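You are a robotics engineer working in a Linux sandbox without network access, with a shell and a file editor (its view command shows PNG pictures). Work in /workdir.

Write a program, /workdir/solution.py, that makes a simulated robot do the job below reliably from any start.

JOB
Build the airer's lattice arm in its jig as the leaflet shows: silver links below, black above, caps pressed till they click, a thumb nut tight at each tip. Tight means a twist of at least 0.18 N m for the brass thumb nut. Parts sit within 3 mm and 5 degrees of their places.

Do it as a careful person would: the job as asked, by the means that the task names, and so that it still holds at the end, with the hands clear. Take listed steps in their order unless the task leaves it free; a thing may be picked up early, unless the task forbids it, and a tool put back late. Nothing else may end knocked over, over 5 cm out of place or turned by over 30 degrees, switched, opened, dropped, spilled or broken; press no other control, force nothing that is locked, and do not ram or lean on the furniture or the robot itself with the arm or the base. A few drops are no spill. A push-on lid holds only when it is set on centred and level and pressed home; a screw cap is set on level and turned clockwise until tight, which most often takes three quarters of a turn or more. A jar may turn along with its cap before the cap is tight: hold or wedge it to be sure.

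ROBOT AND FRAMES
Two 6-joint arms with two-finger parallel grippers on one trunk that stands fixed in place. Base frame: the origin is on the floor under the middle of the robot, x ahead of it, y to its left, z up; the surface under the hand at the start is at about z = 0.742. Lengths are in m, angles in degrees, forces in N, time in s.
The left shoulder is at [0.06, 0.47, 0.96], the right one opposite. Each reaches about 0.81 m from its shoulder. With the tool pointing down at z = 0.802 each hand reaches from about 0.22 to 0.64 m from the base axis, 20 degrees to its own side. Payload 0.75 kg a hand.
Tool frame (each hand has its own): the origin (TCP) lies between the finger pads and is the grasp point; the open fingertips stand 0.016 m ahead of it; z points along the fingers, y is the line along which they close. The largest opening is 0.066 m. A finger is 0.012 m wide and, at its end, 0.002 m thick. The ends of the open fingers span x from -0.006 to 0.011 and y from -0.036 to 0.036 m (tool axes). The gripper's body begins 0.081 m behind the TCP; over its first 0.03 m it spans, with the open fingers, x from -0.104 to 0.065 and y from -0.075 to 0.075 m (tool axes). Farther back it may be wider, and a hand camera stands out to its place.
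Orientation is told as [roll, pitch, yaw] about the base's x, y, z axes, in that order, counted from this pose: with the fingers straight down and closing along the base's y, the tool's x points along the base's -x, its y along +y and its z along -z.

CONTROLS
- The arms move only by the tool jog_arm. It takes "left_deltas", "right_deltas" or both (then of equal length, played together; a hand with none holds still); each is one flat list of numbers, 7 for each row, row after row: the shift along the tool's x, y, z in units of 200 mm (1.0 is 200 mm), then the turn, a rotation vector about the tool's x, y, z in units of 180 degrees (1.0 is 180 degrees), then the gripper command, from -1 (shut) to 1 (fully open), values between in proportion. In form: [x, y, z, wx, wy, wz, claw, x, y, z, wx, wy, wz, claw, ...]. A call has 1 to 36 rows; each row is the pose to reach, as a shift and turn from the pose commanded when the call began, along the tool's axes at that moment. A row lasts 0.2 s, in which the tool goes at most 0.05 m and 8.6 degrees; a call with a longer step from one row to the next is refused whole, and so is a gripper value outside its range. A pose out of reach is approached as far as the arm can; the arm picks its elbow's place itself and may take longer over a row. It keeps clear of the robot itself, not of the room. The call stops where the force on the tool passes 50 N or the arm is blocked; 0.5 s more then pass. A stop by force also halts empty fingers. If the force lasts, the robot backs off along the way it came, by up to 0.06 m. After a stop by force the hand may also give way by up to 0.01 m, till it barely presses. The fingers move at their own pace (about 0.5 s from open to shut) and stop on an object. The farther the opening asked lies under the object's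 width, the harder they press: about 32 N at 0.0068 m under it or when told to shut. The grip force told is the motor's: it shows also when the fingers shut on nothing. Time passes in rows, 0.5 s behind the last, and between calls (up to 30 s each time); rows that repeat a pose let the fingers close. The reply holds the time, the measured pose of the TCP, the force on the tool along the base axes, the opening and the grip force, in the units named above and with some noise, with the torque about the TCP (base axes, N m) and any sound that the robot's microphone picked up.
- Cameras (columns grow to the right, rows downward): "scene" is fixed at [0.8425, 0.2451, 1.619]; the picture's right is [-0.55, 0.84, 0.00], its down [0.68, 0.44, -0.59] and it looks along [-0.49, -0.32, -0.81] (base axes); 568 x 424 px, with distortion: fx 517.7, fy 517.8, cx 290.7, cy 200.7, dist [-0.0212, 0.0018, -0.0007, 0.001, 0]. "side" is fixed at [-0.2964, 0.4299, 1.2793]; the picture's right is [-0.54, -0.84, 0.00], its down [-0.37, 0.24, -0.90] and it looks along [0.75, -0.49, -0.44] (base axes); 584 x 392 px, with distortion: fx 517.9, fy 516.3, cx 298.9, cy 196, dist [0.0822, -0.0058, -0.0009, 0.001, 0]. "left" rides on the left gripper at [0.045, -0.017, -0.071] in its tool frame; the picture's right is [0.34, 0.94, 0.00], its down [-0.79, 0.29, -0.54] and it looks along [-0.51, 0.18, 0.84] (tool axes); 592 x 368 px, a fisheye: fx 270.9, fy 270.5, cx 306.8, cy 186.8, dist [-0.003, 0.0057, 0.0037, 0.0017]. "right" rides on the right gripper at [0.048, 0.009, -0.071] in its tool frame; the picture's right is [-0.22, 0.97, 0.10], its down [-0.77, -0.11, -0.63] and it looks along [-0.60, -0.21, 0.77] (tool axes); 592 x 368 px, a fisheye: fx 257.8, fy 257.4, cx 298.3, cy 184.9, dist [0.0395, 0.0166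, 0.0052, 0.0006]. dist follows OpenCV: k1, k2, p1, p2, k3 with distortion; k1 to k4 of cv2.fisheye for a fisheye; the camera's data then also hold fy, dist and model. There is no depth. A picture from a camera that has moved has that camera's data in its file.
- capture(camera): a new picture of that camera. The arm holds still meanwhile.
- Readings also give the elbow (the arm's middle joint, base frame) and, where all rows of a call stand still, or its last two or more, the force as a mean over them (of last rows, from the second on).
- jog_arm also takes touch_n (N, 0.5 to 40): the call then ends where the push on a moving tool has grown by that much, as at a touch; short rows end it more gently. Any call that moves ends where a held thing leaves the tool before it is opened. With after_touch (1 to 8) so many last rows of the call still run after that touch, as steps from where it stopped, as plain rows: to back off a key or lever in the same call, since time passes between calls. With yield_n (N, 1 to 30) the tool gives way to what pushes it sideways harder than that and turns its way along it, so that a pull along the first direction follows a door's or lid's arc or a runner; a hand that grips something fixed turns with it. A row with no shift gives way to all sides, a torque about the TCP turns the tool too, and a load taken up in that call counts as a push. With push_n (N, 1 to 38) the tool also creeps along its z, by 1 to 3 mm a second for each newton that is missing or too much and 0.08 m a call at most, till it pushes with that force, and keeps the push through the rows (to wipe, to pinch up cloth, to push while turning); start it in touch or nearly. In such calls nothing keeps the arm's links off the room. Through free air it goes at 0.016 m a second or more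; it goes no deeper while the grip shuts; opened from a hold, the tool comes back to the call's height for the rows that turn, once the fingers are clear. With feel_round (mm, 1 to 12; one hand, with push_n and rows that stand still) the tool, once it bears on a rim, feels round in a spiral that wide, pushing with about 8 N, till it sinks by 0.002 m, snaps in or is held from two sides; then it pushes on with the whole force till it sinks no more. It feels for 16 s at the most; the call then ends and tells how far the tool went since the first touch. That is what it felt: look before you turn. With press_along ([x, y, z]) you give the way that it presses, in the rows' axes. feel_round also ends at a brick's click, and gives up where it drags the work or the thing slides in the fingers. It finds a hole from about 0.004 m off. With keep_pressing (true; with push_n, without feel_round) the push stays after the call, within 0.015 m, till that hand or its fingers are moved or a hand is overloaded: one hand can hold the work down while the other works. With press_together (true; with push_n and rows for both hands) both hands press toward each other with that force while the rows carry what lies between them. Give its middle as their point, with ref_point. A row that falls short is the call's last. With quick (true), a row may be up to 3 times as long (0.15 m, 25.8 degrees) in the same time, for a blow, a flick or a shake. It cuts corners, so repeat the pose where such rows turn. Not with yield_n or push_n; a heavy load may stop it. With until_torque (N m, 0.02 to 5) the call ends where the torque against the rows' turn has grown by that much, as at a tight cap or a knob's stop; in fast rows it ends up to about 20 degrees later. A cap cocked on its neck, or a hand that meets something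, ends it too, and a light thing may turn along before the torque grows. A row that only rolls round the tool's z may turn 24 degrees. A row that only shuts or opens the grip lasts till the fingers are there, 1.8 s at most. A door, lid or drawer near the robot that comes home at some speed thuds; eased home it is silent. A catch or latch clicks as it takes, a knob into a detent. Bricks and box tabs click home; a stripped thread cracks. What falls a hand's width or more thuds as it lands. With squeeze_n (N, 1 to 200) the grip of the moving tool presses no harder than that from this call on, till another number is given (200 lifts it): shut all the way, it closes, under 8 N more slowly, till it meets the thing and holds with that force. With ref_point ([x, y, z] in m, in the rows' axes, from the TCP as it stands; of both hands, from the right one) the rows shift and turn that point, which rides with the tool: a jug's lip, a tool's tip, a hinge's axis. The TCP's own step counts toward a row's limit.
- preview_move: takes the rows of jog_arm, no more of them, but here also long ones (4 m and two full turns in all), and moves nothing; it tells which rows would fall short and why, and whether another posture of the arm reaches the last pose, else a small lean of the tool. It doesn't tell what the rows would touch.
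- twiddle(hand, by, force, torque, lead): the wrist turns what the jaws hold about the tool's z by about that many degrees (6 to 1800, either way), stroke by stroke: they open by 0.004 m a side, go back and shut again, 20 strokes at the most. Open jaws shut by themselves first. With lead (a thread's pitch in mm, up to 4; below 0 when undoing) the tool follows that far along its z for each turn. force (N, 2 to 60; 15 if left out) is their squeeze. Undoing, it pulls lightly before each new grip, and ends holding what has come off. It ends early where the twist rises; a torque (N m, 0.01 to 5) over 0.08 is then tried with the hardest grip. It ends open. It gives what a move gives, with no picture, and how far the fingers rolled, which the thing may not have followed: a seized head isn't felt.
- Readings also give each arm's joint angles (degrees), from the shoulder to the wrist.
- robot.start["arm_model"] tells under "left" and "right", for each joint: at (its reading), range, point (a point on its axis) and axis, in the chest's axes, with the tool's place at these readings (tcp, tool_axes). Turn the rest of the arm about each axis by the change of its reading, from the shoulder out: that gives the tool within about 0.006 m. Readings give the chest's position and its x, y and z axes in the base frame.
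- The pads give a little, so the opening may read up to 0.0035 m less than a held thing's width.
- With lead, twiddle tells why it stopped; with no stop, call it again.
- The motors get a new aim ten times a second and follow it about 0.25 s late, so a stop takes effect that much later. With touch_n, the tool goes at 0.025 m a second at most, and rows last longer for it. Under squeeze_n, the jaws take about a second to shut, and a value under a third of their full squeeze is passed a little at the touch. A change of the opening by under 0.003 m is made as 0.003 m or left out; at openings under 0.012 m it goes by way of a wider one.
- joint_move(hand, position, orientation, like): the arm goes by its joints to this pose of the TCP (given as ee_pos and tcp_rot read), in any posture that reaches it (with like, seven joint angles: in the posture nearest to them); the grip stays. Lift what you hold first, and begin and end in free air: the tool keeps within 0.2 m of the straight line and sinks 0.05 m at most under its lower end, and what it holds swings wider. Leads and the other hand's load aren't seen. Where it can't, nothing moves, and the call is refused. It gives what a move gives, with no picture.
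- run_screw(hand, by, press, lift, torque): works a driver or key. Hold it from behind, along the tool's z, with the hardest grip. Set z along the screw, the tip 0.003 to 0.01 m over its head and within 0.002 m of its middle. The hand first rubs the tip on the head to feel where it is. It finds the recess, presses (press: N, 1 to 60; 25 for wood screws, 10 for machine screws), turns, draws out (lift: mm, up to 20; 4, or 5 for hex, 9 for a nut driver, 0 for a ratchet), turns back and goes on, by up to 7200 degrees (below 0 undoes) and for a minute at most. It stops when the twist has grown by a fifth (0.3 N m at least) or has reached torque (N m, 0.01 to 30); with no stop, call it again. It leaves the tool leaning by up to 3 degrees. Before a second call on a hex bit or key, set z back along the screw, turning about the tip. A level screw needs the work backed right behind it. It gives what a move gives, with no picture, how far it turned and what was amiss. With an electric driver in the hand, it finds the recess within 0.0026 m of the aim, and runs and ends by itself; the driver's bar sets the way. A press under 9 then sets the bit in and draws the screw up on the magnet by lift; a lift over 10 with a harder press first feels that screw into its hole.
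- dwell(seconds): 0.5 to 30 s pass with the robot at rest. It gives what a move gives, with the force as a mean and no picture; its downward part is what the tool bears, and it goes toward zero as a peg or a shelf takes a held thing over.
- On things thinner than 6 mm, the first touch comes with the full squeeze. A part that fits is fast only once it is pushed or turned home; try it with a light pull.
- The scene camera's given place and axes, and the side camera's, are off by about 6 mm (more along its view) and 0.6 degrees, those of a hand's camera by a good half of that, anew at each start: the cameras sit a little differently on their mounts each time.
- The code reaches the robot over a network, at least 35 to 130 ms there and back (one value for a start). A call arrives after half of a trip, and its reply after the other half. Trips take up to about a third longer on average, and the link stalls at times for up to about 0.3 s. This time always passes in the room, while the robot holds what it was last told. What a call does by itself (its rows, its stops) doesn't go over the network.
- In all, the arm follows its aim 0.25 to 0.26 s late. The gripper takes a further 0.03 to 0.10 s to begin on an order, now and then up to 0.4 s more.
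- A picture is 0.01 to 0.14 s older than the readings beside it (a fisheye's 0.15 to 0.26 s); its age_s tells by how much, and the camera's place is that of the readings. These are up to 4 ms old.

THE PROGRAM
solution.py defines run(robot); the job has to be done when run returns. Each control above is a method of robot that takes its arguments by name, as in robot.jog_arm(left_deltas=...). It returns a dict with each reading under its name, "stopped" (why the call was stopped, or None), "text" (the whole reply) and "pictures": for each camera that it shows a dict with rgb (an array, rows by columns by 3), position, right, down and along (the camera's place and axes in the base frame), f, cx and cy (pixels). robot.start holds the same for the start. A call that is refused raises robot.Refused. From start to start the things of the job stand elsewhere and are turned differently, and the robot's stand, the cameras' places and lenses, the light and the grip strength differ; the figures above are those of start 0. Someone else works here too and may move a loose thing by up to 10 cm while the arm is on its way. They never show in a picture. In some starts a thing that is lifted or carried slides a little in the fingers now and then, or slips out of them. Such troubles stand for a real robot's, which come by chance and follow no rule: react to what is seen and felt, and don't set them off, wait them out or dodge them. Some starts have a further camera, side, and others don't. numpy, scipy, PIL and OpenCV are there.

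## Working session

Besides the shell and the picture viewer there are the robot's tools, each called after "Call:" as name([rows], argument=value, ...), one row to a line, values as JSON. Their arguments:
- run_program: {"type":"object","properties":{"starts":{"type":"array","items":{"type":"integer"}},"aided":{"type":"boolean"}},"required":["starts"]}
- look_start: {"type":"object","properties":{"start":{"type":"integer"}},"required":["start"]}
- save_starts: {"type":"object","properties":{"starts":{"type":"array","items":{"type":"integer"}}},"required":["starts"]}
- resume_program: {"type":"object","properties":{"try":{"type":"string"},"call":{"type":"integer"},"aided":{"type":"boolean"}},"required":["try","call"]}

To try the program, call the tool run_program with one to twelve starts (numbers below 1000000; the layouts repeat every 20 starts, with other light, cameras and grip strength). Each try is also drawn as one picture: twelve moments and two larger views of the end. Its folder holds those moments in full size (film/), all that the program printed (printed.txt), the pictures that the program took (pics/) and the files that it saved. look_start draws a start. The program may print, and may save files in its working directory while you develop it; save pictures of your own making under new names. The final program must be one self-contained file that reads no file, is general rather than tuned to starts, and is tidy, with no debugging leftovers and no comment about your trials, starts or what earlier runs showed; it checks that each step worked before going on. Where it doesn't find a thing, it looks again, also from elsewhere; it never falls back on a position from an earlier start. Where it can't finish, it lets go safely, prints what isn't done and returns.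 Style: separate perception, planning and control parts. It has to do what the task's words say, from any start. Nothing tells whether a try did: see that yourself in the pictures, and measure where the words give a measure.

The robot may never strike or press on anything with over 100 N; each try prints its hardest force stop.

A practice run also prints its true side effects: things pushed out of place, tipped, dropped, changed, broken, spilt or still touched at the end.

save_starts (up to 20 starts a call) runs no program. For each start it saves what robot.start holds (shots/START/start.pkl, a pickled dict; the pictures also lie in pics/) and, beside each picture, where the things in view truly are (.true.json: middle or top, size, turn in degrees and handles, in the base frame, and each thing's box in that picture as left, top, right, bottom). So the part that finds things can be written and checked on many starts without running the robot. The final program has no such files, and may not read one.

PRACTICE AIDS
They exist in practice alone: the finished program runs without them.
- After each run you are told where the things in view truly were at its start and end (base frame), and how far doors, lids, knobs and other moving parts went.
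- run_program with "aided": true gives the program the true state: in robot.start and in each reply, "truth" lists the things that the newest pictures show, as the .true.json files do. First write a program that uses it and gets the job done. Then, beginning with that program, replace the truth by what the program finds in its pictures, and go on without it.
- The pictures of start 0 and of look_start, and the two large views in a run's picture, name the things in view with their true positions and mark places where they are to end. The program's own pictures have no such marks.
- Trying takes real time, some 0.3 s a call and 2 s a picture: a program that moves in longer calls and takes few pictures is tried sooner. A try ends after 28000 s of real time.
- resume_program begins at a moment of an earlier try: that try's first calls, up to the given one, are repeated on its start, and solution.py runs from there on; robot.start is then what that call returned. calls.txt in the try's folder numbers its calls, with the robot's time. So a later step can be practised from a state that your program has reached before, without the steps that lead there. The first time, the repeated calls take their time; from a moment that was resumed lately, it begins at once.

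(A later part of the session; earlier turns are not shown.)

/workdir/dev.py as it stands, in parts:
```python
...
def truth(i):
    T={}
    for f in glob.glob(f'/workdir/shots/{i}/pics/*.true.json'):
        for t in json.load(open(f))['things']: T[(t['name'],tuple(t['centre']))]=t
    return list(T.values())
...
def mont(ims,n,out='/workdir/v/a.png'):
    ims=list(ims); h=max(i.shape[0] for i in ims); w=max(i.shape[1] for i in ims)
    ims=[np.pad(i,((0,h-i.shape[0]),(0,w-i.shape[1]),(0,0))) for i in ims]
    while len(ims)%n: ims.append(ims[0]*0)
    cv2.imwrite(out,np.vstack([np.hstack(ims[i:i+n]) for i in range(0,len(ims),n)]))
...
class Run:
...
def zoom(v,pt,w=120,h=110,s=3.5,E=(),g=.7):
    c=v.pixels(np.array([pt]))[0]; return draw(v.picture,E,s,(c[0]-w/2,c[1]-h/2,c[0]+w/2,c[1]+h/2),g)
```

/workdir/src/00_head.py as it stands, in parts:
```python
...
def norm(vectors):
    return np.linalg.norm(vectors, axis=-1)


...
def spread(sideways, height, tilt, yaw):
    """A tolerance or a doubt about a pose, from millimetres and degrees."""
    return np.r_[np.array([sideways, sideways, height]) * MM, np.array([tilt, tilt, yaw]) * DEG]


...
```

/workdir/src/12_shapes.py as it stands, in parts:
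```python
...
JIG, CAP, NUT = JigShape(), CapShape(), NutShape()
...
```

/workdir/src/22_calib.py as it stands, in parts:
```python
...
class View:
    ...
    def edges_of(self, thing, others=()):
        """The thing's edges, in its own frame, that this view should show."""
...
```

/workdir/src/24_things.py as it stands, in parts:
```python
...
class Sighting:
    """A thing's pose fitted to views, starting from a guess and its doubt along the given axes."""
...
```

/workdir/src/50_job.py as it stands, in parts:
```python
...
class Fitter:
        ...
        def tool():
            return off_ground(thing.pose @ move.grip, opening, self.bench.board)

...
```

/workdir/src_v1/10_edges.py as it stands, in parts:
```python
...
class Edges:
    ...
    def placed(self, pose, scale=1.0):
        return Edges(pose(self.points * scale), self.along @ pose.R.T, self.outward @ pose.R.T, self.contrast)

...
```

```bash
cd /workdir && cat src/50_job.py rec.py dev.py
```

```text
# =============================================================================
# The job
# =============================================================================

class Scout:
    """Takes the cameras round to find the things."""

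    OVER_JIG = [(-0.01, 0.05, 0.12, -45, 22), (0, 0.12, 0.09, -90, 15), (0, 0.15, 0.08, 45, 0)]
    OVER_KIT = [(-0.13, 0.07, 0.17, 0, -6), (-0.03, 0.28, 0.18, 0, -16), (-0.04, 0.34, 0.14, -90, 0)]
    ROUND = grid([-0.16, 0], [-0.36, -0.22, -0.07, 0.07, 0.22, 0.36], [0])

    def __init__(self, rig, planner):
        self.rig, self.planner, self.bench = rig, planner, None

    def survey(self):
        """Calibrates both hands over the jig, and finds the board and the kit."""
        left, right = ([self.rig.look_from(side, mirrored(side, *pose))
                        for pose in self.OVER_JIG + self.OVER_KIT][len(self.OVER_JIG):] for side in SIDES)
        overviews = left[:2] + right[:2]
        self.bench = Bench(Board(overviews, self.rig.calibration.jig))
        for shape in Bench.KIT:
            for views in (left[1:], right[1:]) if shape.is_link else (overviews, right[:2] + left[:2]):
                self.bench.note_level_things(shape, views)
            self._follow_leads(shape, overviews, [])
        return self.bench

    def _follow_leads(self, shape, views, tried):
        """Has a close look at the likeliest places in the views while things of this shape are missing."""
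        count = self.bench.missing(shape)
        leads = [lead for view in views for lead in itertools.islice(self.bench.leads(shape, view), 2 * count)]
        for score, lead in sorted(leads, key=lambda lead: -lead[0]):
            known = [other for other in self.bench.things + tried if other.shape is shape]
            if self.bench.missing(shape) and all(norm((lead.middle - other.middle)[:2]) > 0.01 for other in known):
                dbg('follow', shape.name, ps(lead.pose), round(score, 2))
                tried.append(lead)
                self.inspect(lead)

    def inspect(self, guess):
        """Looks closely at a place, and notes the thing if it lies there."""
        views = []
        for _ in range(2 if guess.shape.is_link else 3):
            viewpoint = self.planner.viewpoint(guess, self.rig.side, views)
            if not viewpoint:
                return
            views.append(self.rig.look_from(*viewpoint, self.bench.things))
            if len(views) == 1:
                leads = itertools.islice(self.bench.leads(guess.shape, views[0]), 8)
                guess = min((lead for _, lead in leads if guess.distance(lead.middle) < 0.02), default=None,
                            key=lambda lead: norm(lead.middle - guess.middle))
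                if not guess:
                    return
        self.bench.identify(guess, views)

    def search(self, near):
        """Looks round a point, and then farther and farther from it, until nothing is missing."""
        tried = []
        for point in [near, *sorted(self.ROUND, key=lambda point: norm(point - near))]:
            view = self.rig.look_from(*self.planner.lookout(point, self.rig.side), self.bench.things)
            self.bench.review(view)
            for shape in Bench.KIT:
                self._follow_leads(shape, [view], tried)
            if not any(map(self.bench.missing, Bench.KIT)):
                return

    def seated_link(self, goal):
        """The link as two views show it in its seat, or None if it doesn't sit there."""
        things = self.bench.things + [goal]
        views = [self.rig.look(things)]
        views.append(self.rig.look_from(*self.planner.viewpoint(goal, self.rig.side, views), things))
        return self.bench.seated(goal, views)


class Fitter:
    """Takes a thing, brings it to its place and fixes it there."""

    CLICK_FORCES = range(2, 35, 4)
    TIGHT = 0.32
    FEELERS = np.array([(0, 0, 0), (0, 0, 0), (1, 0, 0), (0, 1, 0), (-1, 0, 0), (0, -1, 0)]) * 0.8 * MM

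    def __init__(self, rig, planner, bench):
        self.rig, self.planner, self.bench = rig, planner, bench
        self.held = self.origin = None

    def _confirm(self, thing, least_share):
        if not self.bench.confirm(thing, self.rig.look(self.bench.things), least_share):
            self.bench.forget(thing)
            raise Failed(f"the {thing.shape.name} is not where it was seen")

    def take(self, move):
        """Shuts the fingers on the thing, with a look from above and another from close by."""
        self.rig.use(move.side)
        hand, thing, opening = self.rig.hand, move.thing, Planner.opening(move.thing)
        thing.pose = move.start.pose

        def tool():
            return off_ground(thing.pose @ move.grip, opening, self.bench.board)

        hand.travel(above(tool() @ Pose((0.015 * thing.shape.is_link, 0, 0))))
        self._confirm(thing, 0.5)
        hand.open_to(opening)
        hand.glide(tool().raised(16 * MM))
        hand.settle(tool().raised(16 * MM), Fingers.PAD, spread(1.2, 3, 1.5, 1.5))
        self._confirm(thing, 0.35)
        self.bench.forget(thing)
        hand.glide(tool().raised(3 * MM), pace=4 * MM)
        hand.settle(tool(), Fingers.PAD, spread(0.6, 0.5, 1, 1))
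        if norm(hand.miss(tool(), Fingers.PAD)[:3]) > 2.5 * MM:
            raise Failed(f"the fingers did not get round the {thing.shape.name}")
        before = hand.pose
        hand.open_to(0)
        dbg('shut', round(hand.opening * 1e3, 1), round(thing.width * 1e3, 1), hand.miss(tool(), Fingers.PAD)[:3] * 1e3)
        if not hand.holds(thing):
            raise Failed(f"the fingers missed the {thing.shape.name}")
        self.held = pinched(thing, before.raised(min(0, hand.pose.p[2] - before.p[2])))

    def _track(self):
        """Checks that the thing is still in the fingers, and sees how it sits there."""
        if not self.rig.hand.holds(self.held):
            raise Failed(f"the {self.held.shape.name} slipped out of the fingers")
        self.held = in_hand(self.held, self.rig.look(self.bench.things, self.held))

    def _tool_at(self, goal):
        return goal.pose @ self.held.pose.inverse()

    def bring(self, goal, snug):
        """Lifts the held thing and lowers it at the goal; a snug goal has pins or sockets to meet."""
        hand = self.rig.hand
        self.origin = hand.pose
        hand.glide(self.origin.raised(12 * MM), pace=4 * MM)
        self._track()
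        hand.glide(above(self.origin))
        hand.travel(above(self._tool_at(goal)))
        entry = Obstacles(self.bench.board, self.bench.things).entry(goal)
        tolerance = spread(0.4, 1, 0.8, 0.35) if goal.shape.is_link else spread(0.35, 1, 1.5, 10)
        tolerance = tolerance * (1 if snug else 3)
        for feeler in self.FEELERS:
            hand.glide(self._tool_at(goal).raised(entry + 7 * MM), self.held.pose.p)
            self._track()
            tool, focus = self._tool_at(goal).shifted(feeler), self.held.pose.p
            hand.settle(tool.raised(entry + 4.5 * MM), focus, 2 * tolerance)
            hand.settle(tool.raised(entry + 2.5 * MM), focus, tolerance)
            left = hand.sink(tool, focus, tolerance)
            dbg('left', round(left * 1e3, 1), 'entry', round(entry * 1e3, 1))
            if left < goal.shape.slack or not snug:
                self._track()  # dbg
                self.origin = None
                return
        raise Failed(f"the {goal.shape.name} did not go down in its place")

    def click(self):
        """Presses the held cap harder and harder until it snaps on."""
        hand, microphone = self.rig.hand, self.rig.microphone
        pose = hand.pose
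        for force in self.CLICK_FORCES:
            if microphone.clicks > 0:
                break
            hand.press(pose, force)
            dbg('  press', force, hand.miss(pose, Fingers.PAD)[:3] * 1e3, hand.force)

    def tighten(self, goal):
        """Runs the held nut down its stud, stroke by stroke; tells if it got tight on the link."""
        hand = self.rig.hand
        grip = self.planner.grips(hand.side, goal)[0][1]
        hand.press(hand.pose, 0)
        centre = hand.pose(self.held.pose.p)
        self.held = goal.at(grip.inverse())
        for _ in range(14):
            hand.open_to(0.05)
            hand.unwind()
            guess = goal.at(Pose(np.r_[goal.pose.p[:2], centre[2]]))
            sighting = Sighting(guess, [self.rig.look(self.bench.things + [guess])], (), spread(0.5, 3, 0.5, 1))
            dbg('NUT', ps(sighting.thing.pose), ps(goal.pose), sighting.count, round(sighting.share, 2))
            if sighting.share < 0.4:
                return False
            centre = sighting.thing.pose.p
            hand.settle(Pose(centre, rot_z((hand.pose @ self.held.pose).yaw)) @ grip, self.held.pose.p,
                        spread(0.5, 0.7, 1, 5))
            hand.open_to(0)
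            if not hand.holds(goal):
                return False
            nearly_down = centre[2] - goal.pose.p[2] < 3.2 * MM
            if hand.wind(centre, NUT.lead, (14 if nearly_down else 40) * DEG, self.TIGHT) and nearly_down:
                return True
        return False

    def release(self):
        """Opens the fingers and draws them up; gives the thing that they held, as it was left."""
        hand = self.rig.hand
        tool, held, self.held, self.origin = hand.pose, self.held, None, None
        if held:
            hand.press(tool, 2 * (held.shape is CAP))
        hand.open_to(Planner.opening(held) if held else hand.opening + 6 * MM)
        hand.glide(tool.raised(20 * MM), pace=5 * MM)
        hand.claw = 1.0
        hand.glide(above(tool.raised(22 * MM)), rest=2)
        self.rig.calibration.loosen(0.5 * MM)
        return held and Thing(held.shape, tool @ held.pose, held.scale)

    def let_go(self):
        """Frees the hand after a trouble; a thing that it carries goes back where it came from."""
        hand, origin, self.origin = self.rig.hand, self.origin, None
        if origin and hand.holds(self.held):
            hand.glide(above(hand.pose))
            hand.travel(above(origin))
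            hand.glide(origin.raised(10 * MM))
            hand.sink(origin, Fingers.PAD, spread(1, 1, 2, 2))
        self.release()


class Job:
    """Follows the leaflet step by step."""

    ATTEMPTS = 12

    def __init__(self, robot):
        self.troubles = Failed, robot.Refused
        self.rig = Rig(robot)
        self.planner = Planner(self.rig.calibration)
        self.scout = Scout(self.rig, self.planner)
        self.bench = self.fitter = None
        self.open_steps = list(LEAFLET)

    def build(self):
        self.rig.get_bearings()
        self.bench = self.scout.survey()
        self.fitter = Fitter(self.rig, self.planner, self.bench)
        self.go_on()  # dbg

    def go_on(self):  # dbg
        while self.open_steps:
            snapshot(self)  # dbg
            self._do_step(*self.open_steps[0])
            del self.open_steps[0]

    def _do_step(self, shape, crossings):
        """Tries a step until it is done; after a trouble it frees the hand and looks where things are now."""
        trouble = None
        for _ in range(self.ATTEMPTS):
            try:
                if trouble:
                    self.fitter.let_go()
                if trouble or self.bench.missing(shape):
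                    self.scout.search(self.rig.hand.pose.p)
                trouble = None
                if self._advance(seat(shape, crossings, self.bench)):
                    return
            except self.troubles as error:
                dbg('!!! TROUBLE', error)
                trouble = error
        raise Failed(trouble or f"no {shape.name} could be brought to its place")

    def _advance(self, goal):
        """Makes the next move toward a goal; tells if a thing now sits there as it should."""
        move = self.planner.next_move(goal, self.bench)
        final = move.goal.sits_in(goal)
        dbg('=== PLAN', goal.shape.name, move.side, round(move.cost, 1), 'lean', round(180 - move.grip.tilt / DEG), move.grip.p * 1e3, final, ps(move.start.pose), ps(move.goal.pose))
        self.fitter.take(move)
        self.rig.microphone.clicks = 0
        if not move.start.sits_in(goal):
            self.fitter.bring(move.goal, snug=final)
        if not final:
            self.scout.inspect(self.fitter.release())
            return False
        self.bench.fitted.append(self._fix(move.goal))
        return True

    def _fix(self, goal):
        """Finishes the fitting of the held thing, lets go of it and checks it."""
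        if goal.shape.is_link:
            self.fitter.release()
            link = self.scout.seated_link(goal)
            if not link:
                raise Failed(f"the {goal.shape.name} does not sit in its place")
            return link
        if goal.shape is CAP:
            self.fitter.click()
            cap = self.fitter.release()
            if self.rig.microphone.clicks <= 0:
                self.bench.loose.append(cap)
                raise Failed("a cap did not click")
        else:
            tight = self.fitter.tighten(goal)
            self.fitter.release()
            if not tight:
                raise Failed("a thumb nut did not get tight")
        return goal

    def withdraw(self):
        if self.fitter:
            self.fitter.let_go()
        self.rig.use(None)


def run(robot):
    job = Job(robot)
    for part in (job.build, job.withdraw):
        try:
            part()
        except job.troubles as trouble:
            print(f"Stopped: {trouble}.")
    for shape, crossings in job.open_steps:
        print(f"Not done: the {shape.name} on {', '.join(map(str, crossings))}.")
    if not job.open_steps:
        print("The lattice arm is built: 8 links seated, 8 caps clicked, 2 thumb nuts tight.")

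# ---- dev recorder ----
import pickle as _pk, time as _tm, traceback as _tb
np.set_printoptions(precision=2,legacy='1.25',suppress=True,linewidth=200)
_OUT=open('dev.txt','w')
def dbg(*a):
    print(f'[{len(Rec.log)-1}]',*a,file=_OUT,flush=True)
    if a[0]=='!!! TROUBLE': print(len(Rec.log)-1,*a[1:])
class Rec:
    log=[]
    def __init__(s,robot): s.r=robot; s.start=robot.start; s.Refused=robot.Refused; s.log.append(('start',{},robot.start))
    def __getattr__(s,name):
        def call(**k):
            try: r=getattr(s.r,name)(**k)
            except s.r.Refused as e: dbg('REFUSED',name,e); raise
            s.log.append((name,k,r))
            extra=[l for l in r['text'].split('\n') if not l.startswith(('time_s','left_','right_','chest','taken')) and 'joints allow' not in l]
            if extra or r['stopped']: dbg('TEXT',name,extra,r['stopped'])
            return r
        return call
_run=run
def run(robot):
    try: _run(Rec(robot))
    except Exception: dbg(_tb.format_exc()); print(_tb.format_exc()[-600:])
    finally: dbg('cpu',_tm.process_time()); _pk.dump(Rec.log,open('log.pkl','wb')); _pk.dump(_KEEP,open('keep.pkl','wb'))
def ps(p): return '(%.1f %.1f %.1f y%.1f t%.1f)'%(*(p.p*1e3),p.yaw/DEG,p.tilt/DEG)
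_KEEP={}
def _raw(t): return t and (t.shape.name,t.pose.p,t.pose.R,t.scale)
def keep(rig,v,things,held):
    C=rig.cameras[rig.side]; d=rig.calibration.tool(rig.side,rig.hand.joints).step_to(v.tool)
    dbg('look',rig.side,C.saw_jig,C.fit.count,round(C.fit.share,2),d[:3]*1e3,d[3:]/DEG)
    _KEEP[len(Rec.log)-1]=dict(cam=(v.camera.p,v.camera.R),tool=(v.tool.p,v.tool.R),things=[_raw(t) for t in things],held=_raw(held),usable=np.packbits(v.picture.usable),white=v.picture.white)
class _P(_pk.Pickler):
    def persistent_id(s,o):
        if isinstance(o,Rec): return 'robot'
        if o is s.refused: return 'refused'
        if isinstance(o,type) and globals().get(o.__name__) is o: return o.__name__
        if isinstance(o,np.ndarray) and o.size>1e5:
            if id(o) not in _BIG: _BIG[id(o)]=(len(_BIG),o); np.savez_compressed(f'big{len(_BIG)-1}.npz',a=np.clip(o+.5*(o.dtype!=np.uint8),0,255).astype(np.uint8))
            return ('big',_BIG[id(o)][0],str(o.dtype))
        for n in('JIG','CAP','NUT','LONG_SILVER','SHORT_SILVER','LONG_BLACK','SHORT_BLACK'):
            if o is globals()[n]: return n
_BIG={}
def snapshot(J):
    with open(f'snap{len(Rec.log)-1}.pkl','wb') as f: p=_P(f); p.refused=J.troubles[1]; p.dump(J)
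    dbg('SNAP',18-len(J.open_steps))
def restore(robot,path):
    class U(_pk.Unpickler):
        def persistent_load(s,n):
            if isinstance(n,tuple): return np.load(path[:path.rindex('/')]+f'/big{n[1]}.npz')['a'].astype(n[2])
            return robot if n=='robot' else robot.Refused if n=='refused' else globals()[n]
    return U(open(path,'rb')).load()
if globals().get('SNAP'):
    def _run(robot):
        J=restore(robot,SNAP); J.open_steps=J.open_steps[:STEPS]
        try: J.go_on()
        finally: J.withdraw()
import glob,pickle,sys,json,os
for _f in sorted(glob.glob('/workdir/src/*.py')): exec(compile(open(_f).read(),_f,'exec'))
np.set_printoptions(precision=2,legacy='1.25',suppress=True,linewidth=200)
def start(i): return pickle.load(open(f'/workdir/shots/{i}/start.pkl','rb'))
def truth(i):
    T={}
    for f in glob.glob(f'/workdir/shots/{i}/pics/*.true.json'):
        for t in json.load(open(f))['things']: T[(t['name'],tuple(t['centre']))]=t
    return list(T.values())
def readpose(r,side): return Pose(r[side+'_ee_pos'],Rotation.from_euler('xyz',r[side+'_tcp_rot'],degrees=True).as_matrix()@np.diag([-1.,1,-1]))
def draw(pic,edges_list,s=2,box=None,g=.7,agrees=None):
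    im=(255*(np.clip(pic.rgb[:,:,::-1],0,255)/255.)**g).astype(np.uint8)
    im[pic.usable==0]=im[pic.usable==0]*.6+np.array([40,0,40])
    x0,y0,x1,y1=[int(v) for v in (box if box is not None else (0,0,im.shape[1],im.shape[0]))]
    im=cv2.warpAffine(im,np.array([[s,0,(.5-x0)*s-.5],[0,s,(.5-y0)*s-.5]],float),(int((x1-x0)*s),int((y1-y0)*s)),flags=cv2.INTER_CUBIC)
    for k,e in enumerate(edges_list):
        uv=(pic.project(e.points if hasattr(e,'points') else e)-[x0,y0]+.5)*s-.5
        for j,(u,v) in enumerate(uv):
            col=[(0,255,0),(0,255,255),(255,0,255),(255,255,0)][k%4]
            if agrees is not None and k==0 and not agrees[j]: col=(0,0,255)
            if abs(u)<5000 and abs(v)<5000: cv2.circle(im,(int(u*16),int(v*16)),14,col,-1,cv2.LINE_AA,4)
    return im
def mont(ims,n,out='/workdir/v/a.png'):
    ims=list(ims); h=max(i.shape[0] for i in ims); w=max(i.shape[1] for i in ims)
    ims=[np.pad(i,((0,h-i.shape[0]),(0,w-i.shape[1]),(0,0))) for i in ims]
    while len(ims)%n: ims.append(ims[0]*0)
    cv2.imwrite(out,np.vstack([np.hstack(ims[i:i+n]) for i in range(0,len(ims),n)]))
def load(run): return pickle.load(open(f'/workdir/runs/{run}/log.pkl','rb'))
def replay_views(run,upto=None):
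    """calibration and views (dict call index -> view) of a logged run"""
    L=load(run); st=L[0][2]
    fixed=[View(p,p.told) for p in (Picture(st['pictures'][c]) for c in('scene','side') if c in st['pictures'])]
    cal=Calibration({s:ArmModel(s,st) for s in SIDES}); cal.rough_jig=find_jig(fixed,.757)
    C={s:HandCamera(s,st,cal) for s in SIDES}; items=[(s,s,st['pictures'][s],st) for s in SIDES]; last=st
    for i,(n,k,r) in enumerate(L[:upto]):
        if n=='capture':
            if k['camera'] in SIDES: items.append((i,k['camera'],r['pictures'][k['camera']],last))
        elif 'left_ee_pos' in r: last=r
    V={}
    for rep in range(2):
        for i,s,d,r in (items[:14] if rep==0 else items):
            V[i]=C[s].view(d,cal.arms[s].read_joints(r),r[s+'_gripper_width'],()); V[i].side=s; V[i].saw=C[s].saw_jig
    return cal,V,L
def ortho(view,frame,x0,x1,y0,y1,z,cell=.001):
    xs=np.arange(x1,x0,-cell); ys=np.arange(y1,y0,-cell); P=frame(grid(xs,ys,[z]).reshape(len(xs),len(ys),3))
    px=view.pixels(P); im=sample(view.picture.rgb,px)*view.picture.shows(px)[...,None]
    return (255*(np.clip(im[:,:,::-1],0,255)/255.)**.7).astype(np.uint8).copy()
SV=(1,2,3,4,5,11,12,13,15,35)
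def survey(i):
    cal,V,T=pickle.load(open(f'/workdir/sv/{i}.pkl','rb'))
    for v in V: v.picture.rgb=v.picture.rgb.astype(np.float32)
    return cal,V,T
def tthings(cal,T):
    out=[]
    for t in T:
        sh={'long silver link':LONG_SILVER,'short silver link':SHORT_SILVER,'long black link':LONG_BLACK,'short black link':SHORT_BLACK,'red pivot cap':CAP,'brass thumb nut':NUT}.get(t['name'])
        if sh: 
            th=Thing(sh,cal.base()@Pose(np.r_[t['centre'][:2],t['foot_top_z'][0]-sh.foot*cal.scale],rot_z(t['yaw']*DEG)),cal.scale); th.t=t; out.append(th)
    return out
def commands(L,side):
    """per call: (index, commanded joints, measured joints, reply)"""
    A=ArmModel(side,L[0][2]); cmd=None; out=[]
    for i,(n,k,r) in enumerate(L):
        if n=='joint_move' and k['hand']==side: cmd=readpose({side+'_ee_pos':k['position'],side+'_tcp_rot':k['orientation']},side)
        elif n=='jog_arm' and side+'_deltas' in k and cmd:
            d=np.array(k[side+'_deltas'][-7:]); cmd=cmd@Pose(d[:3]*.2,rot(d[3:6]*np.pi))
            if r['stopped'] or len(k)>1+('squeeze_n' in k): cmd=None; continue
        else:
            if k.get('hand')==side: cmd=None
            continue
        out.append((i,A.joints(cmd),A.read_joints(r),r))
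    return A,out
VERBOSE=[]
def dbg(*a):
    if VERBOSE: print(*a)
SH={s.name:s for s in(CAP,NUT,LONG_SILVER,SHORT_SILVER,LONG_BLACK,SHORT_BLACK)}
def ps(p): return '(%.1f %.1f %.1f y%.1f t%.1f)'%(*(p.p*1e3),p.yaw/DEG,p.tilt/DEG)
class Run:
    def __init__(s,run): s.L=load(run); s.K=pickle.load(open(f'/workdir/runs/{run}/keep.pkl','rb'))
    def __getitem__(s,i):
        k=s.K[i]; n,kw,r=s.L[i]; p=Picture(r['pictures'][kw['camera']],k['white']); p.usable=np.unpackbits(k['usable'])[:p.usable.size].reshape(p.usable.shape)
        v=View(p,Pose(*k['cam']),Pose(*k['tool'])); T=lambda t:t and Thing(SH[t[0]],Pose(t[1],t[2]),t[3])
        v.things=[T(t) for t in k['things']]; v.held=T(k['held']); v.side=kw['camera']; return v
def show(R,ids,n=3,s=1,zoom=None,marks=True):
    ims=[]
    for i in ids:
        v=R[i]; ts=v.things+([v.held.at(v.tool@v.held.pose)] if v.held else [])
        E=[v.edges_of(t,[k for k in ts if k is not t]).placed(v.into@t.pose,t.scale) for t in ts] if marks else []
        c=v.pixels(v.tool([[.01,0,.012]]))[0]; box=zoom and (c[0]-zoom[0]/2,c[1]-zoom[1]/2,c[0]+zoom[0]/2,c[1]+zoom[1]/2)
        im=draw(v.picture,[Edges.join(E)] if E else [],s,box); cv2.putText(im,str(i),(2,14),0,.5,(0,255,255)); ims.append(im)
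    mont(ims,n)
def zoom(v,pt,w=120,h=110,s=3.5,E=(),g=.7):
    c=v.pixels(np.array([pt]))[0]; return draw(v.picture,E,s,(c[0]-w/2,c[1]-h/2,c[0]+w/2,c[1]+h/2),g)
```

```bash
cd /workdir && ls runs && nproc && free -g && df -h . | tail -1 && ls runs/018_start0 | head -30 && cat ed.py && cat t22.py && cat t24.py
```

```text
003_start0
004_start0
004_start1
005_start0
006_start0
006_start1
006_start12
007_start0
008_start0
009_start1
009_start11
009_start12
009_start13
009_start15
009_start2
009_start3
009_start35
009_start4
009_start5
010_start0
011_start0
011_start1
011_start4
012_start0
013_start0
014_start0
015_start0
016_start0
017_start11
017_start12
017_start13
017_start15
017_start35
018_start0
018_start11
018_start12
018_start15
2
               total        used        free      shared  buff/cache   available
Mem:               3           0           3           0           0           3
Swap:              0           0           0
/dev/vda        252G  3.5G   78G   5% /
big0.npz
big1.npz
big10.npz
big11.npz
big12.npz
big13.npz
big14.npz
big15.npz
big16.npz
big17.npz
big18.npz
big19.npz
big2.npz
big20.npz
big21.npz
big22.npz
big23.npz
big24.npz
big25.npz
big26.npz
big27.npz
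big28.npz
big29.npz
big3.npz
big30.npz
big31.npz
big32.npz
big33.npz
big34.npz
big35.npz
def sub(p,*pairs):
    s=open(p).read()
    for a,b in zip(pairs[::2],pairs[1::2]):
        assert s.count(a)==1,(p,a,s.count(a))
        s=s.replace(a,b)
    open(p,'w').write(s)
from dev import *
import re,time
for s in map(int,sys.argv[1:]):
    cal,_,_=replay_views(f'017_start{s}')
    R=Run(f'017_start{s}'); l=[l for l in open(f'runs/017_start{s}/dev.txt') if 'ODD' in l][0]; print('\n==',s)
    K=sorted(R.K); V=[R[i] for i in K]; sc=V[-1].things[0].scale; left,right=V[3:6],V[9:12]; ov=left[:2]+right[:2]
    B=Bench(Board(ov,Thing(JIG,Pose(),sc))); t0=time.time()
    p=np.array([float(x) for x in re.search(r'\((\S+) (\S+) (\S+) y',l).groups()])*MM; sh=CAP if 'cap' in l else NUT
    vs=[V[-2],V[-1],V[-3]]; g=min((g for _,g in B.leads(sh,vs[0])),key=lambda g:norm(g.middle-p)); B.identify(g,vs); print([ps(t.pose) for t in B.loose])
    for shape in Bench.KIT:
        for views in (left[1:], right[1:]) if shape.is_link else (ov, right[:2] + left[:2]): B.note_level_things(shape, views)
        leads=sorted([l for v in ov for l in itertools.islice(B.leads(shape,v),2*B.missing(shape))],key=lambda l:-l[0])
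        if leads: print(shape.name,[(round(a,2),ps(b.pose)) for a,b in leads]); t=leads[0][1]; B.loose.append(t if shape.is_link else along_sight(t,B.board.level(t.middle)))
    print({sh.name:B.missing(sh) for sh in B.KIT},round(time.time()-t0,1)); P=Planner(cal)
    for shape,c in LEAFLET:
        for k in range(4):
            t0=time.time(); goal=seat(shape,c,B); m=P.next_move(goal,B); final=m.goal.sits_in(goal)
            print(shape.name,c[0],m.side,round(m.cost,1),'lean',round(180-m.grip.tilt/DEG),round(180-(m.start.pose@m.grip).tilt/DEG),round(180-(m.goal.pose@m.grip).tilt/DEG),m.grip.p*1e3,ps(m.start.pose),'' if final else ps(m.goal.pose),round(Obstacles(B.board,B.others(m.thing)).entry(m.goal)*1e3,1),round(time.time()-t0,1))
            B.forget(m.thing); t=m.goal
            if final: B.fitted.append(t); break
            if not shape.is_link:
                ax=unit(np.cross(UP,t.pose.R[:,2])); t=t.turned(rot(ax*((np.pi/2 if t.pose.tilt>.8 else 0)-t.pose.tilt))); t=t.at(t.pose.raised(B.board.level(t.middle)-t.bottom))
            B.loose.append(t)
from dev import *
# shift of round things at the grasp; apparent radius of caps
for run in sys.argv[1:]:
    R=Run(run); K=sorted(R.K); print('==',run)
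    for a,b in zip(K,K[1:]):
        if R.K[b]['held'] and not R.K[a]['held']:
            v=R[b]; h=v.held; g=h.at(v.tool@h.pose); ax=rot_z(np.arctan2(v.tool.R[1,0],v.tool.R[0,0]))
            S=Sighting(g,[v],(),np.r_[2*MM,.3*MM,.05*MM,.001,.001,.005],((8,4),(3,2)),axes=ax)
            r=[x[2] for x in R.L[:b] if 'left_ee_pos' in x[2]][-1]
            print(b,h.shape.name,v.side,'lean',round(180-h.pose.tilt/DEG),'mid',h.middle*1e3,'shift',S.step[:2]*1e3,round(S.step[5]/DEG,2),S.count,round(S.share,2),'open',round(r[v.side+'_gripper_width']*1e3-h.width*1e3,1))
```

```bash
cd /workdir && grep -h -E "confirm" runs/018_start*/dev.txt | awk '{print}' | cut -c1-120 | head -150
```

```text
[40] confirm long silver link 428 0.92 0.89 [ 0.1  -0.01  0.01] [-0.01 -0.06 -0.07]
[43] confirm long silver link 564 0.92 0.91 [-0.   -0.01  0.33] [ 0.09 -0.11 -0.02]
[83] confirm long silver link 471 0.93 0.92 [0.04 0.08 0.01] [ 0.04 -0.02 -0.05]
[87] confirm long silver link 635 0.92 0.9 [-0.03  0.07  0.16] [-0.03 -0.04 -0.01]
[145] confirm short silver link 253 0.9 0.93 [-0.23 -0.3  -0.27] [ 0.03  0.02 -0.3 ]
[157] confirm short silver link 289 0.86 0.85 [ 0.23 -0.19  0.3 ] [-0.03 -0.04  0.15]
[161] confirm short silver link 386 0.84 0.91 [ 0.11 -0.42  0.19] [ 0.1  -0.06 -0.15]
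[195] confirm short silver link 303 0.9 0.9 [-0.13  0.02 -0.  ] [-0.02 -0.03 -0.12]
[198] confirm short silver link 412 0.88 0.85 [0.1  0.05 0.07] [-0.04 -0.03  0.04]
[230] confirm short silver link 262 0.89 0.88 [-0.35  0.29  0.66] [ 0.05 -0.04 -0.29]
[233] confirm short silver link 362 0.88 0.85 [-0.26 -0.26  0.66] [-0.01  0.03  0.27]
[262] confirm long black link 407 0.86 0.81 [-0.16  0.28  0.12] [-0.12  0.01  0.02]
[266] confirm long black link 540 0.86 0.86 [ 0.02 -0.21  0.2 ] [-0.08  0.01  0.08]
[300] confirm long black link 417 0.89 0.85 [-0.34  0.96  0.41] [-0.09  0.02  0.  ]
[304] confirm long black link 585 0.9 0.94 [-0.11 -0.04  0.38] [-0.02  0.04  0.04]
[337] confirm short black link 250 0.92 0.87 [-0.05  0.04  0.25] [0.03 0.03 0.04]
[341] confirm short black link 336 0.91 0.93 [-0.26  0.5  -0.18] [-0.26 -0.03 -0.11]
[383] confirm short black link 235 0.88 0.97 [-0.22  0.57 -0.5 ] [-0.12  0.03  0.1 ]
[387] confirm short black link 334 0.87 0.99 [ 0.08 -0.42 -0.03] [-0.06  0.02  0.06]
[424] confirm cap 78 0.86 0.92 [ 0.31  0.59 -0.17] [0.01 0.01 0.  ]
[427] confirm cap 120 0.85 0.9 [ 0.11 -0.05  0.11] [ 0.02  0.   -0.  ]
[463] confirm cap 106 0.96 1.0 [ 0.01  0.18 -0.06] [0.01 0.01 0.  ]
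[467] confirm cap 137 0.87 0.82 [ 0.26  0.23 -0.06] [ 0.01 -0.   -0.  ]
[505] confirm cap 97 0.95 0.95 [-0.02  0.16 -0.13] [-0.    0.01  0.  ]
[509] confirm cap 131 0.85 0.69 [ 0.18  0.18 -0.04] [0.01 0.   0.  ]
[714] confirm cap 119 0.77 0.66 [ 0.    0.23 -0.14] [ 0.01 -0.02  0.15]
[717] confirm cap 136 0.68 0.46 [ 0.07  0.18 -0.18] [-0.01 -0.02  0.15]
[749] confirm cap 124 0.77 0.95 [0.19 0.22 0.34] [-0.    0.03 -0.  ]
[752] confirm cap 175 0.82 1.0 [ 0.03 -0.01  0.14] [-0.02  0.03  0.  ]
[788] confirm cap 115 0.75 0.2 [ 0.01 -0.04  0.07] [-0.01 -0.02 -0.  ]
[803] confirm cap 119 0.76 0.8 [ 0.44 -0.43  0.31] [ 0.    0.01 -0.  ]
[813] confirm cap 149 0.76 0.88 [ 0.11 -0.25  0.09] [-0.03  0.01 -0.  ]
[823] confirm cap 194 0.82 0.98 [-0.02  0.01  0.13] [-0.01  0.02 -0.  ]
[826] confirm cap 238 0.82 0.96 [-0.06 -0.14  0.29] [ 0.01  0.01 -0.  ]
[843] confirm cap 117 0.77 0.92 [ 0.    0.07 -0.05] [0.01 0.02 0.04]
[846] confirm cap 165 0.8 0.85 [-0.01 -0.12 -0.14] [-0.02  0.02 -0.07]
[906] confirm cap 78 0.9 0.87 [-0.1  -0.66 -0.27] [-0.   -0.01  0.  ]
[910] confirm cap 94 0.69 0.94 [ 0.36 -1.02 -0.03] [-0.    0.02  0.  ]
[956] confirm cap 105 0.94 0.86 [-0.23 -0.2  -0.3 ] [ 0.   -0.01  0.  ]
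[960] confirm cap 132 0.8 0.65 [ 0.26 -0.41 -0.4 ] [0. 0. 0.]
[1003] confirm cap 87 0.81 0.54 [-0.18 -0.08 -0.15] [ 0.   -0.01  0.  ]
[1007] confirm cap 142 0.88 0.8 [-0.08 -0.44 -0.23] [-0.01 -0.   -0.  ]
[1046] confirm cap 64 0.74 0.41 [ 0.05 -0.14 -0.11] [ 0.01  0.01 -0.  ]
[1061] confirm cap 128 0.8 0.92 [-0.01 -0.11  0.15] [-0.02  0.    0.  ]
[1064] confirm cap 164 0.78 0.82 [ 0.08 -0.16  0.07] [-0.01  0.    0.  ]
[1100] confirm thumb nut 75 1.0 1.0 [0.48 0.12 0.  ] [-0.01 -0.01 -0.  ]
[1103] confirm thumb nut 116 0.91 0.77 [0.21 0.02 0.26] [-0.02 -0.02  0.  ]
[1287] confirm thumb nut 88 0.91 0.92 [-0.36 -1.22 -0.53] [0.01 0.01 0.  ]
[1291] confirm thumb nut 135 0.89 0.76 [ 0.4  -0.01 -0.38] [ 0.01 -0.   -0.  ]
[49] confirm long silver link 403 0.89 0.83 [ 0.03 -0.1   0.11] [ 0.11 -0.06  0.01]
[52] confirm long silver link 524 0.87 0.82 [0.02 0.07 0.26] [ 0.04 -0.07 -0.03]
[90] confirm long silver link 460 0.91 0.93 [ 0.09 -0.06  0.22] [ 0.2  -0.02 -0.03]
[93] confirm long silver link 603 0.9 0.88 [0.05 0.03 0.19] [ 0.11 -0.01 -0.01]
[136] confirm short silver link 282 0.87 0.92 [-0.21 -0.47 -0.46] [-0.01  0.01  0.11]
[140] confirm short silver link 307 0.69 0.72 [0.35 0.34 0.64] [ 0.08 -0.01 -0.22]
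[170] confirm short silver link 277 0.85 0.9 [0.15 0.01 0.21] [-0.11 -0.02  0.12]
[173] confirm short silver link 331 0.75 0.54 [ 0.2  -0.11  0.3 ] [-0.1  -0.03  0.07]
[211] confirm short silver link 243 0.86 0.87 [ 0.15 -0.51  0.  ] [-0.01  0.    0.01]
[214] confirm short silver link 343 0.86 0.89 [-0.1  -0.02  0.02] [-0.04  0.03 -0.02]
[248] confirm long black link 436 0.95 0.96 [-0.12 -0.23  0.12] [ 0.02  0.   -0.  ]
[252] confirm long black link 454 0.73 0.1 [0.04 0.05 0.03] [ 0.02 -0.   -0.02]
[264] confirm long black link 487 0.94 0.98 [ 0.01  0.05 -0.01] [-0.03  0.   -0.02]
[267] confirm long black link 650 0.96 0.98 [0.1  0.09 0.05] [-0.04 -0.02 -0.01]
[320] confirm long black link 365 0.77 0.55 [-0.33 -0.11 -0.05] [-0.08  0.05 -0.31]
[324] confirm long black link 470 0.73 0.91 [-0.53  0.38 -0.14] [ 0.05 -0.    0.37]
[363] confirm short black link 250 0.83 0.78 [-0.41  0.46 -0.43] [-0.03  0.04 -0.41]
[367] confirm short black link 275 0.69 0.8 [0.34 0.09 0.8 ] [-0.18 -0.01  0.44]
[423] confirm short black link 261 0.93 0.96 [-0.69  0.16 -0.86] [-0.01  0.    0.19]
[427] confirm short black link 322 0.81 0.8 [0.34 0.12 0.21] [-0.01  0.01  0.1 ]
[473] confirm cap 106 0.97 0.93 [ 0.27  0.19 -0.05] [0.01 0.01 0.  ]
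[476] confirm cap 146 0.91 0.78 [ 0.22 -0.04  0.09] [ 0.01 -0.01 -0.  ]
[523] confirm cap 96 0.93 0.89 [ 0.33 -0.09  0.  ] [0.01 0.01 0.  ]
[526] confirm cap 127 0.82 0.68 [ 0.26 -0.04  0.15] [-0.01  0.03  0.  ]
[565] confirm cap 102 0.94 0.9 [ 0.01 -0.18 -0.06] [0.   0.01 0.  ]
[568] confirm cap 123 0.79 0.68 [ 0.31 -0.42 -0.2 ] [-0. -0.  0.]
[611] confirm cap 114 0.97 0.95 [-0.   -0.26 -0.24] [-0.  0.  0.]
[614] confirm cap 144 0.88 0.78 [ 0.34 -0.4  -0.16] [-0.01 -0.01  0.  ]
[664] confirm cap 118 0.92 0.76 [-0.15 -0.14 -0.15] [ 0.   -0.01  0.  ]
[667] confirm cap 163 0.92 0.88 [ 0.11 -0.52 -0.23] [-0.01  0.01 -0.  ]
[719] confirm cap 50 0.57 0.0 [0.   0.01 0.03] [-0.01 -0.    0.  ]
[733] confirm cap 85 0.82 0.49 [ 0.12 -0.37 -0.17] [0.01 0.01 0.  ]
[747] confirm cap 150 0.97 0.92 [ 0.1  -0.02  0.12] [-0.02  0.01 -0.  ]
[751] confirm cap 185 0.92 0.79 [0.01 0.13 0.1 ] [-0.    0.01 -0.  ]
[801] confirm cap 125 0.84 0.44 [0.03 0.01 0.18] [-0.01 -0.   -0.  ]
[815] confirm cap 144 0.98 0.91 [ 0.01 -0.12  0.18] [-0.01 -0.   -0.  ]
[818] confirm cap 187 0.94 0.84 [-0.   -0.13 -0.09] [ 0.01  0.01 -0.  ]
[853] confirm cap 93 0.6 0.11 [-0.04  0.01  0.11] [-0.01  0.   -0.  ]
[868] confirm cap 95 0.62 0.38 [ 0.1  -0.1   0.22] [ 0.01  0.   -0.  ]
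[883] confirm cap 88 0.58 0.29 [-0.03 -0.26  0.33] [-0.01  0.01 -0.  ]
[898] confirm cap 81 0.54 0.31 [ 0.18 -0.03  0.18] [ 0.01 -0.   -0.  ]
[913] confirm cap 76 0.5 0.29 [ 0.25 -0.22  0.11] [ 0.  0. -0.]
[928] confirm cap 88 0.57 0.26 [-0.11 -0.21  0.05] [-0.01 -0.    0.  ]
[943] confirm cap 72 0.47 0.27 [ 0.14 -0.26 -0.05] [0.01 0.   0.  ]
[958] confirm cap 82 0.54 0.2 [ 0.   -0.13  0.17] [-0.01  0.   -0.  ]
[973] confirm cap 81 0.53 0.28 [-0.09 -0.13  0.13] [-0.01  0.   -0.  ]
[988] confirm cap 77 0.51 0.35 [ 0.18 -0.07  0.14] [ 0.    0.01 -0.  ]
[1003] confirm cap 88 0.58 0.21 [ 0.   -0.1   0.16] [ 0.  0. -0.]
[1018] confirm cap 83 0.56 0.47 [ 0.41 -0.19  0.02] [-0.    0.01 -0.  ]
[40] confirm long silver link 406 0.88 0.83 [ 0.25  0.69 -0.22] [-0.3  -0.07 -0.15]
[44] confirm long silver link 516 0.83 0.64 [ 0.09 -0.06 -0.04] [-0.18 -0.09 -0.08]
[87] confirm long silver link 466 0.89 0.93 [0.01 0.82 0.28] [-0.18 -0.03 -0.06]
[91] confirm long silver link 625 0.89 0.92 [0.08 0.28 0.16] [-0.1  -0.06 -0.07]
[123] confirm short silver link 252 0.95 0.97 [-0.13  0.07 -0.08] [-0.03  0.07 -0.08]
[136] confirm short silver link 290 0.86 0.93 [ 0.1  -0.17 -0.02] [-0.05  0.03  0.23]
[140] confirm short silver link 305 0.67 0.09 [ 0.05  0.04 -0.05] [-0.01 -0.    0.01]
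[153] confirm short silver link 302 0.9 0.93 [ 0.12 -0.09 -0.02] [-0.07  0.03  0.2 ]
[157] confirm short silver link 348 0.76 0.42 [ 0.18  0.11 -0.49] [-0.06  0.03 -0.09]
[190] confirm short silver link 291 0.84 0.93 [-0.05 -0.27  0.14] [-0.05  0.05 -0.06]
[193] confirm short silver link 393 0.84 0.88 [ 0.08 -0.22  0.06] [-0.11  0.03  0.01]
[231] confirm short silver link 287 0.85 0.84 [0.25 0.53 0.01] [0.03 0.   0.12]
[235] confirm short silver link 297 0.65 0.06 [ 0.07  0.26 -0.07] [-0.05  0.02  0.05]
[248] confirm short silver link 293 0.88 0.93 [ 0.09 -0.4   0.02] [-0.02  0.03  0.14]
[252] confirm short silver link 308 0.68 0.12 [ 0.08 -0.04  0.03] [-0.08  0.02  0.04]
[265] confirm short silver link 256 0.76 0.62 [ 0.06 -0.28 -0.02] [-0.01  0.02  0.1 ]
[269] confirm short silver link 320 0.7 0.68 [ 0.47 -0.04 -0.02] [ 0.03 -0.03  0.18]
[306] confirm long black link 417 0.93 0.95 [-0.13  0.12  0.24] [-0.1   0.01 -0.05]
[309] confirm long black link 552 0.92 0.89 [ 0.07 -0.12  0.09] [-0.01  0.03  0.02]
[347] confirm long black link 416 0.88 0.86 [-0.08  0.32  0.21] [0.01 0.03 0.02]
[350] confirm long black link 573 0.9 0.92 [-0.13 -0.    0.16] [0.01 0.03 0.03]
[388] confirm short black link 215 0.67 0.13 [ 0.02 -0.07  0.05] [-0.01  0.01  0.04]
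[399] confirm short black link 322 0.95 0.98 [ 0.02 -0.13 -0.03] [ 0.09  0.07 -0.07]
[402] confirm short black link 409 0.89 0.75 [-0.03  0.02 -0.06] [ 0.07  0.05 -0.03]
[435] confirm short black link 319 0.94 0.83 [-0.01 -0.16  0.11] [-0.03 -0.01  0.01]
[438] confirm short black link 342 0.75 0.21 [ 0.02 -0.    0.04] [ 0.01 -0.   -0.01]
[450] confirm short black link 330 0.96 0.98 [ 0.05 -0.22  0.14] [ 0.09 -0.   -0.05]
[453] confirm short black link 349 0.76 0.17 [ 0.03 -0.04  0.03] [ 0.11 -0.01  0.01]
[465] confirm short black link 326 0.96 0.96 [ 0.07 -0.26  0.16] [ 0.07  0.   -0.07]
[468] confirm short black link 347 0.75 0.18 [ 0.04 -0.05  0.  ] [0.12 0.01 0.03]
[480] confirm short black link 324 0.95 0.93 [ 0.05 -0.16  0.11] [ 0.07 -0.   -0.04]
[485] confirm short black link 344 0.75 0.22 [ 0.05 -0.06  0.03] [ 0.07 -0.01  0.06]
[497] confirm short black link 309 0.91 0.81 [ 0.07 -0.15  0.16] [ 0.06 -0.   -0.07]
[500] confirm short black link 335 0.73 0.19 [ 0.04 -0.12  0.03] [ 0.12 -0.    0.  ]
[512] confirm short black link 322 0.95 0.96 [ 0.06 -0.2   0.17] [ 0.08 -0.   -0.06]
[515] confirm short black link 343 0.75 0.17 [ 0.05 -0.05  0.03] [ 0.14 -0.    0.01]
[527] confirm short black link 323 0.94 0.85 [ 0.06 -0.11  0.13] [ 0.04 -0.   -0.06]
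[530] confirm short black link 347 0.75 0.17 [ 0.03 -0.09  0.03] [ 0.08  0.   -0.  ]
[542] confirm short black link 317 0.93 0.85 [ 0.05 -0.16  0.11] [ 0.09  0.01 -0.04]
[546] confirm short black link 343 0.75 0.18 [ 0.03 -0.17  0.08] [ 0.08 -0.01  0.  ]
[558] confirm short black link 319 0.94 0.92 [ 0.06 -0.22  0.15] [ 0.09 -0.   -0.07]
[561] confirm short black link 344 0.75 0.2 [ 0.05 -0.13  0.05] [ 0.16 -0.01 -0.02]
[573] confirm short black link 313 0.92 0.8 [ 0.06 -0.03  0.11] [ 0.05 -0.   -0.05]
[576] confirm short black link 343 0.75 0.25 [ 0.04 -0.08  0.07] [ 0.05 -0.01  0.03]
```

```bash
cd /workdir && cat > t31.py <<'E'
from dev import *
for i in [0,1,2,3,4,5,11,12,13,15,31,35]:
    T=truth(i); d={}
    for t in T: d.setdefault(t['name'],[]).append(t)
    s=max(d['long silver link'][0]['size'])/.166
    print(i,round(s,3),{n[:12]:(np.round(np.array(v[0]['size'])*1e3/s,1).tolist()) for n,v in d.items() if n in('red pivot cap','brass thumb nut','long black link','short black link')}, [np.round(np.array(t['foot_top_z'])*1e3,1).tolist() for t in d['red pivot cap']][:3])
print([ (t['name'],t['size'],t['centre'],t['foot_top_z']) for t in truth(11) if 'link' not in t['name'] and 'cap' not in t['name']])
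E
python t31.py
```

```text
0 0.988 {'long black l': [166.0, 16.2, 4.0], 'short black ': [91.1, 16.2, 4.0], 'red pivot ca': [15.2, 15.2, 13.2], 'brass thumb ': [24.3, 24.3, 12.1]} [[753.0, 766.0], [742.0, 754.0], [753.0, 766.0]]
1 1.006 {'long black l': [166.0, 15.9, 4.0], 'short black ': [91.4, 15.9, 4.0], 'red pivot ca': [14.9, 14.9, 12.9], 'brass thumb ': [24.9, 24.9, 11.9]} [[747.0, 760.0], [759.0, 772.0], [759.0, 772.0]]
2 1.036 {'long black l': [166.0, 15.4, 3.9], 'short black ': [90.7, 15.4, 3.9], 'red pivot ca': [14.5, 14.5, 12.5], 'brass thumb ': [25.1, 25.1, 11.6]} [[748.0, 761.0], [760.0, 773.0], [748.0, 761.0]]
3 0.958 {'long black l': [166.0, 15.7, 4.2], 'short black ': [90.8, 15.7, 4.2], 'red pivot ca': [14.6, 14.6, 12.5], 'brass thumb ': [25.1, 25.1, 11.5]} [[749.0, 761.0], [749.0, 761.0], [749.0, 761.0]]
4 1.006 {'long black l': [166.0, 15.9, 4.0], 'short black ': [91.4, 15.9, 4.0], 'red pivot ca': [14.9, 14.9, 12.9], 'brass thumb ': [24.9, 24.9, 11.9]} [[742.0, 755.0], [742.0, 755.0], [742.0, 755.0]]
5 0.97 {'long black l': [166.0, 15.5, 4.1], 'short black ': [90.7, 15.5, 4.1], 'red pivot ca': [14.4, 14.4, 12.4], 'brass thumb ': [24.7, 24.7, 11.3]} [[757.0, 769.0], [757.0, 769.0], [757.0, 769.0]]
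11 0.946 {'long black l': [166.0, 15.9, 4.2], 'short black ': [90.9, 15.9, 4.2], 'red pivot ca': [14.8, 14.8, 12.7], 'brass thumb ': [24.3, 24.3, 11.6]} [[757.0, 769.0], [757.0, 769.0], [745.0, 757.0]]
12 1.084 {'long black l': [166.0, 15.7, 3.7], 'short black ': [91.3, 15.7, 3.7], 'red pivot ca': [14.8, 14.8, 12.9], 'brass thumb ': [24.9, 24.9, 12.0]} [[739.0, 760.0], [753.0, 767.0], [742.0, 756.0]]
13 1.012 {'long black l': [166.0, 15.8, 4.0], 'short black ': [90.9, 15.8, 4.0], 'red pivot ca': [14.8, 14.8, 12.8], 'brass thumb ': [24.7, 24.7, 11.9]} [[752.0, 765.0], [752.0, 765.0], [752.0, 765.0]]
15 1.084 {'long black l': [166.0, 15.7, 3.7], 'short black ': [90.4, 15.7, 3.7], 'red pivot ca': [14.8, 14.8, 12.9], 'brass thumb ': [24.9, 24.9, 12.0]} [[731.0, 745.0], [731.0, 745.0], [743.0, 757.0]]
31 0.946 {'long black l': [166.0, 15.9, 4.2], 'short black ': [90.9, 15.9, 4.2], 'red pivot ca': [14.8, 14.8, 12.7], 'brass thumb ': [24.3, 24.3, 11.6]} [[757.0, 769.0], [757.0, 769.0], [745.0, 757.0]]
35 1.084 {'long black l': [166.0, 15.7, 3.7], 'short black ': [90.4, 15.7, 3.7], 'red pivot ca': [14.8, 14.8, 12.9], 'brass thumb ': [24.9, 24.9, 12.0]} [[731.0, 745.0], [731.0, 745.0], [743.0, 757.0]]
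[('brass thumb nut', [0.023, 0.023, 0.011], [0.271, 0.128, 0.756], [0.742, 0.769])]
```

```bash
cd /workdir && cat > t32.py <<'E'
from dev import *
ims=[]
for run,ids in (('018_start0',[427,467,509,826]),('018_start11',[476,526,568,614])):
    R=Run(run)
    for i in ids:
        v=R[i]; t=min((t for t in v.things if t.shape is CAP),key=lambda t:norm(t.middle-v.tool.p))
        S=Sighting(t,[v],(),spread(1.5,.05,.05,1))
        E=v.edges_of(S.thing).placed(v.into@S.thing.pose,t.scale)
        ims.append(zoom(v,t.middle,70,70,5,[E],g=.8))
mont(ims,4)
E
python t32.py
```

```text
(no output)
```

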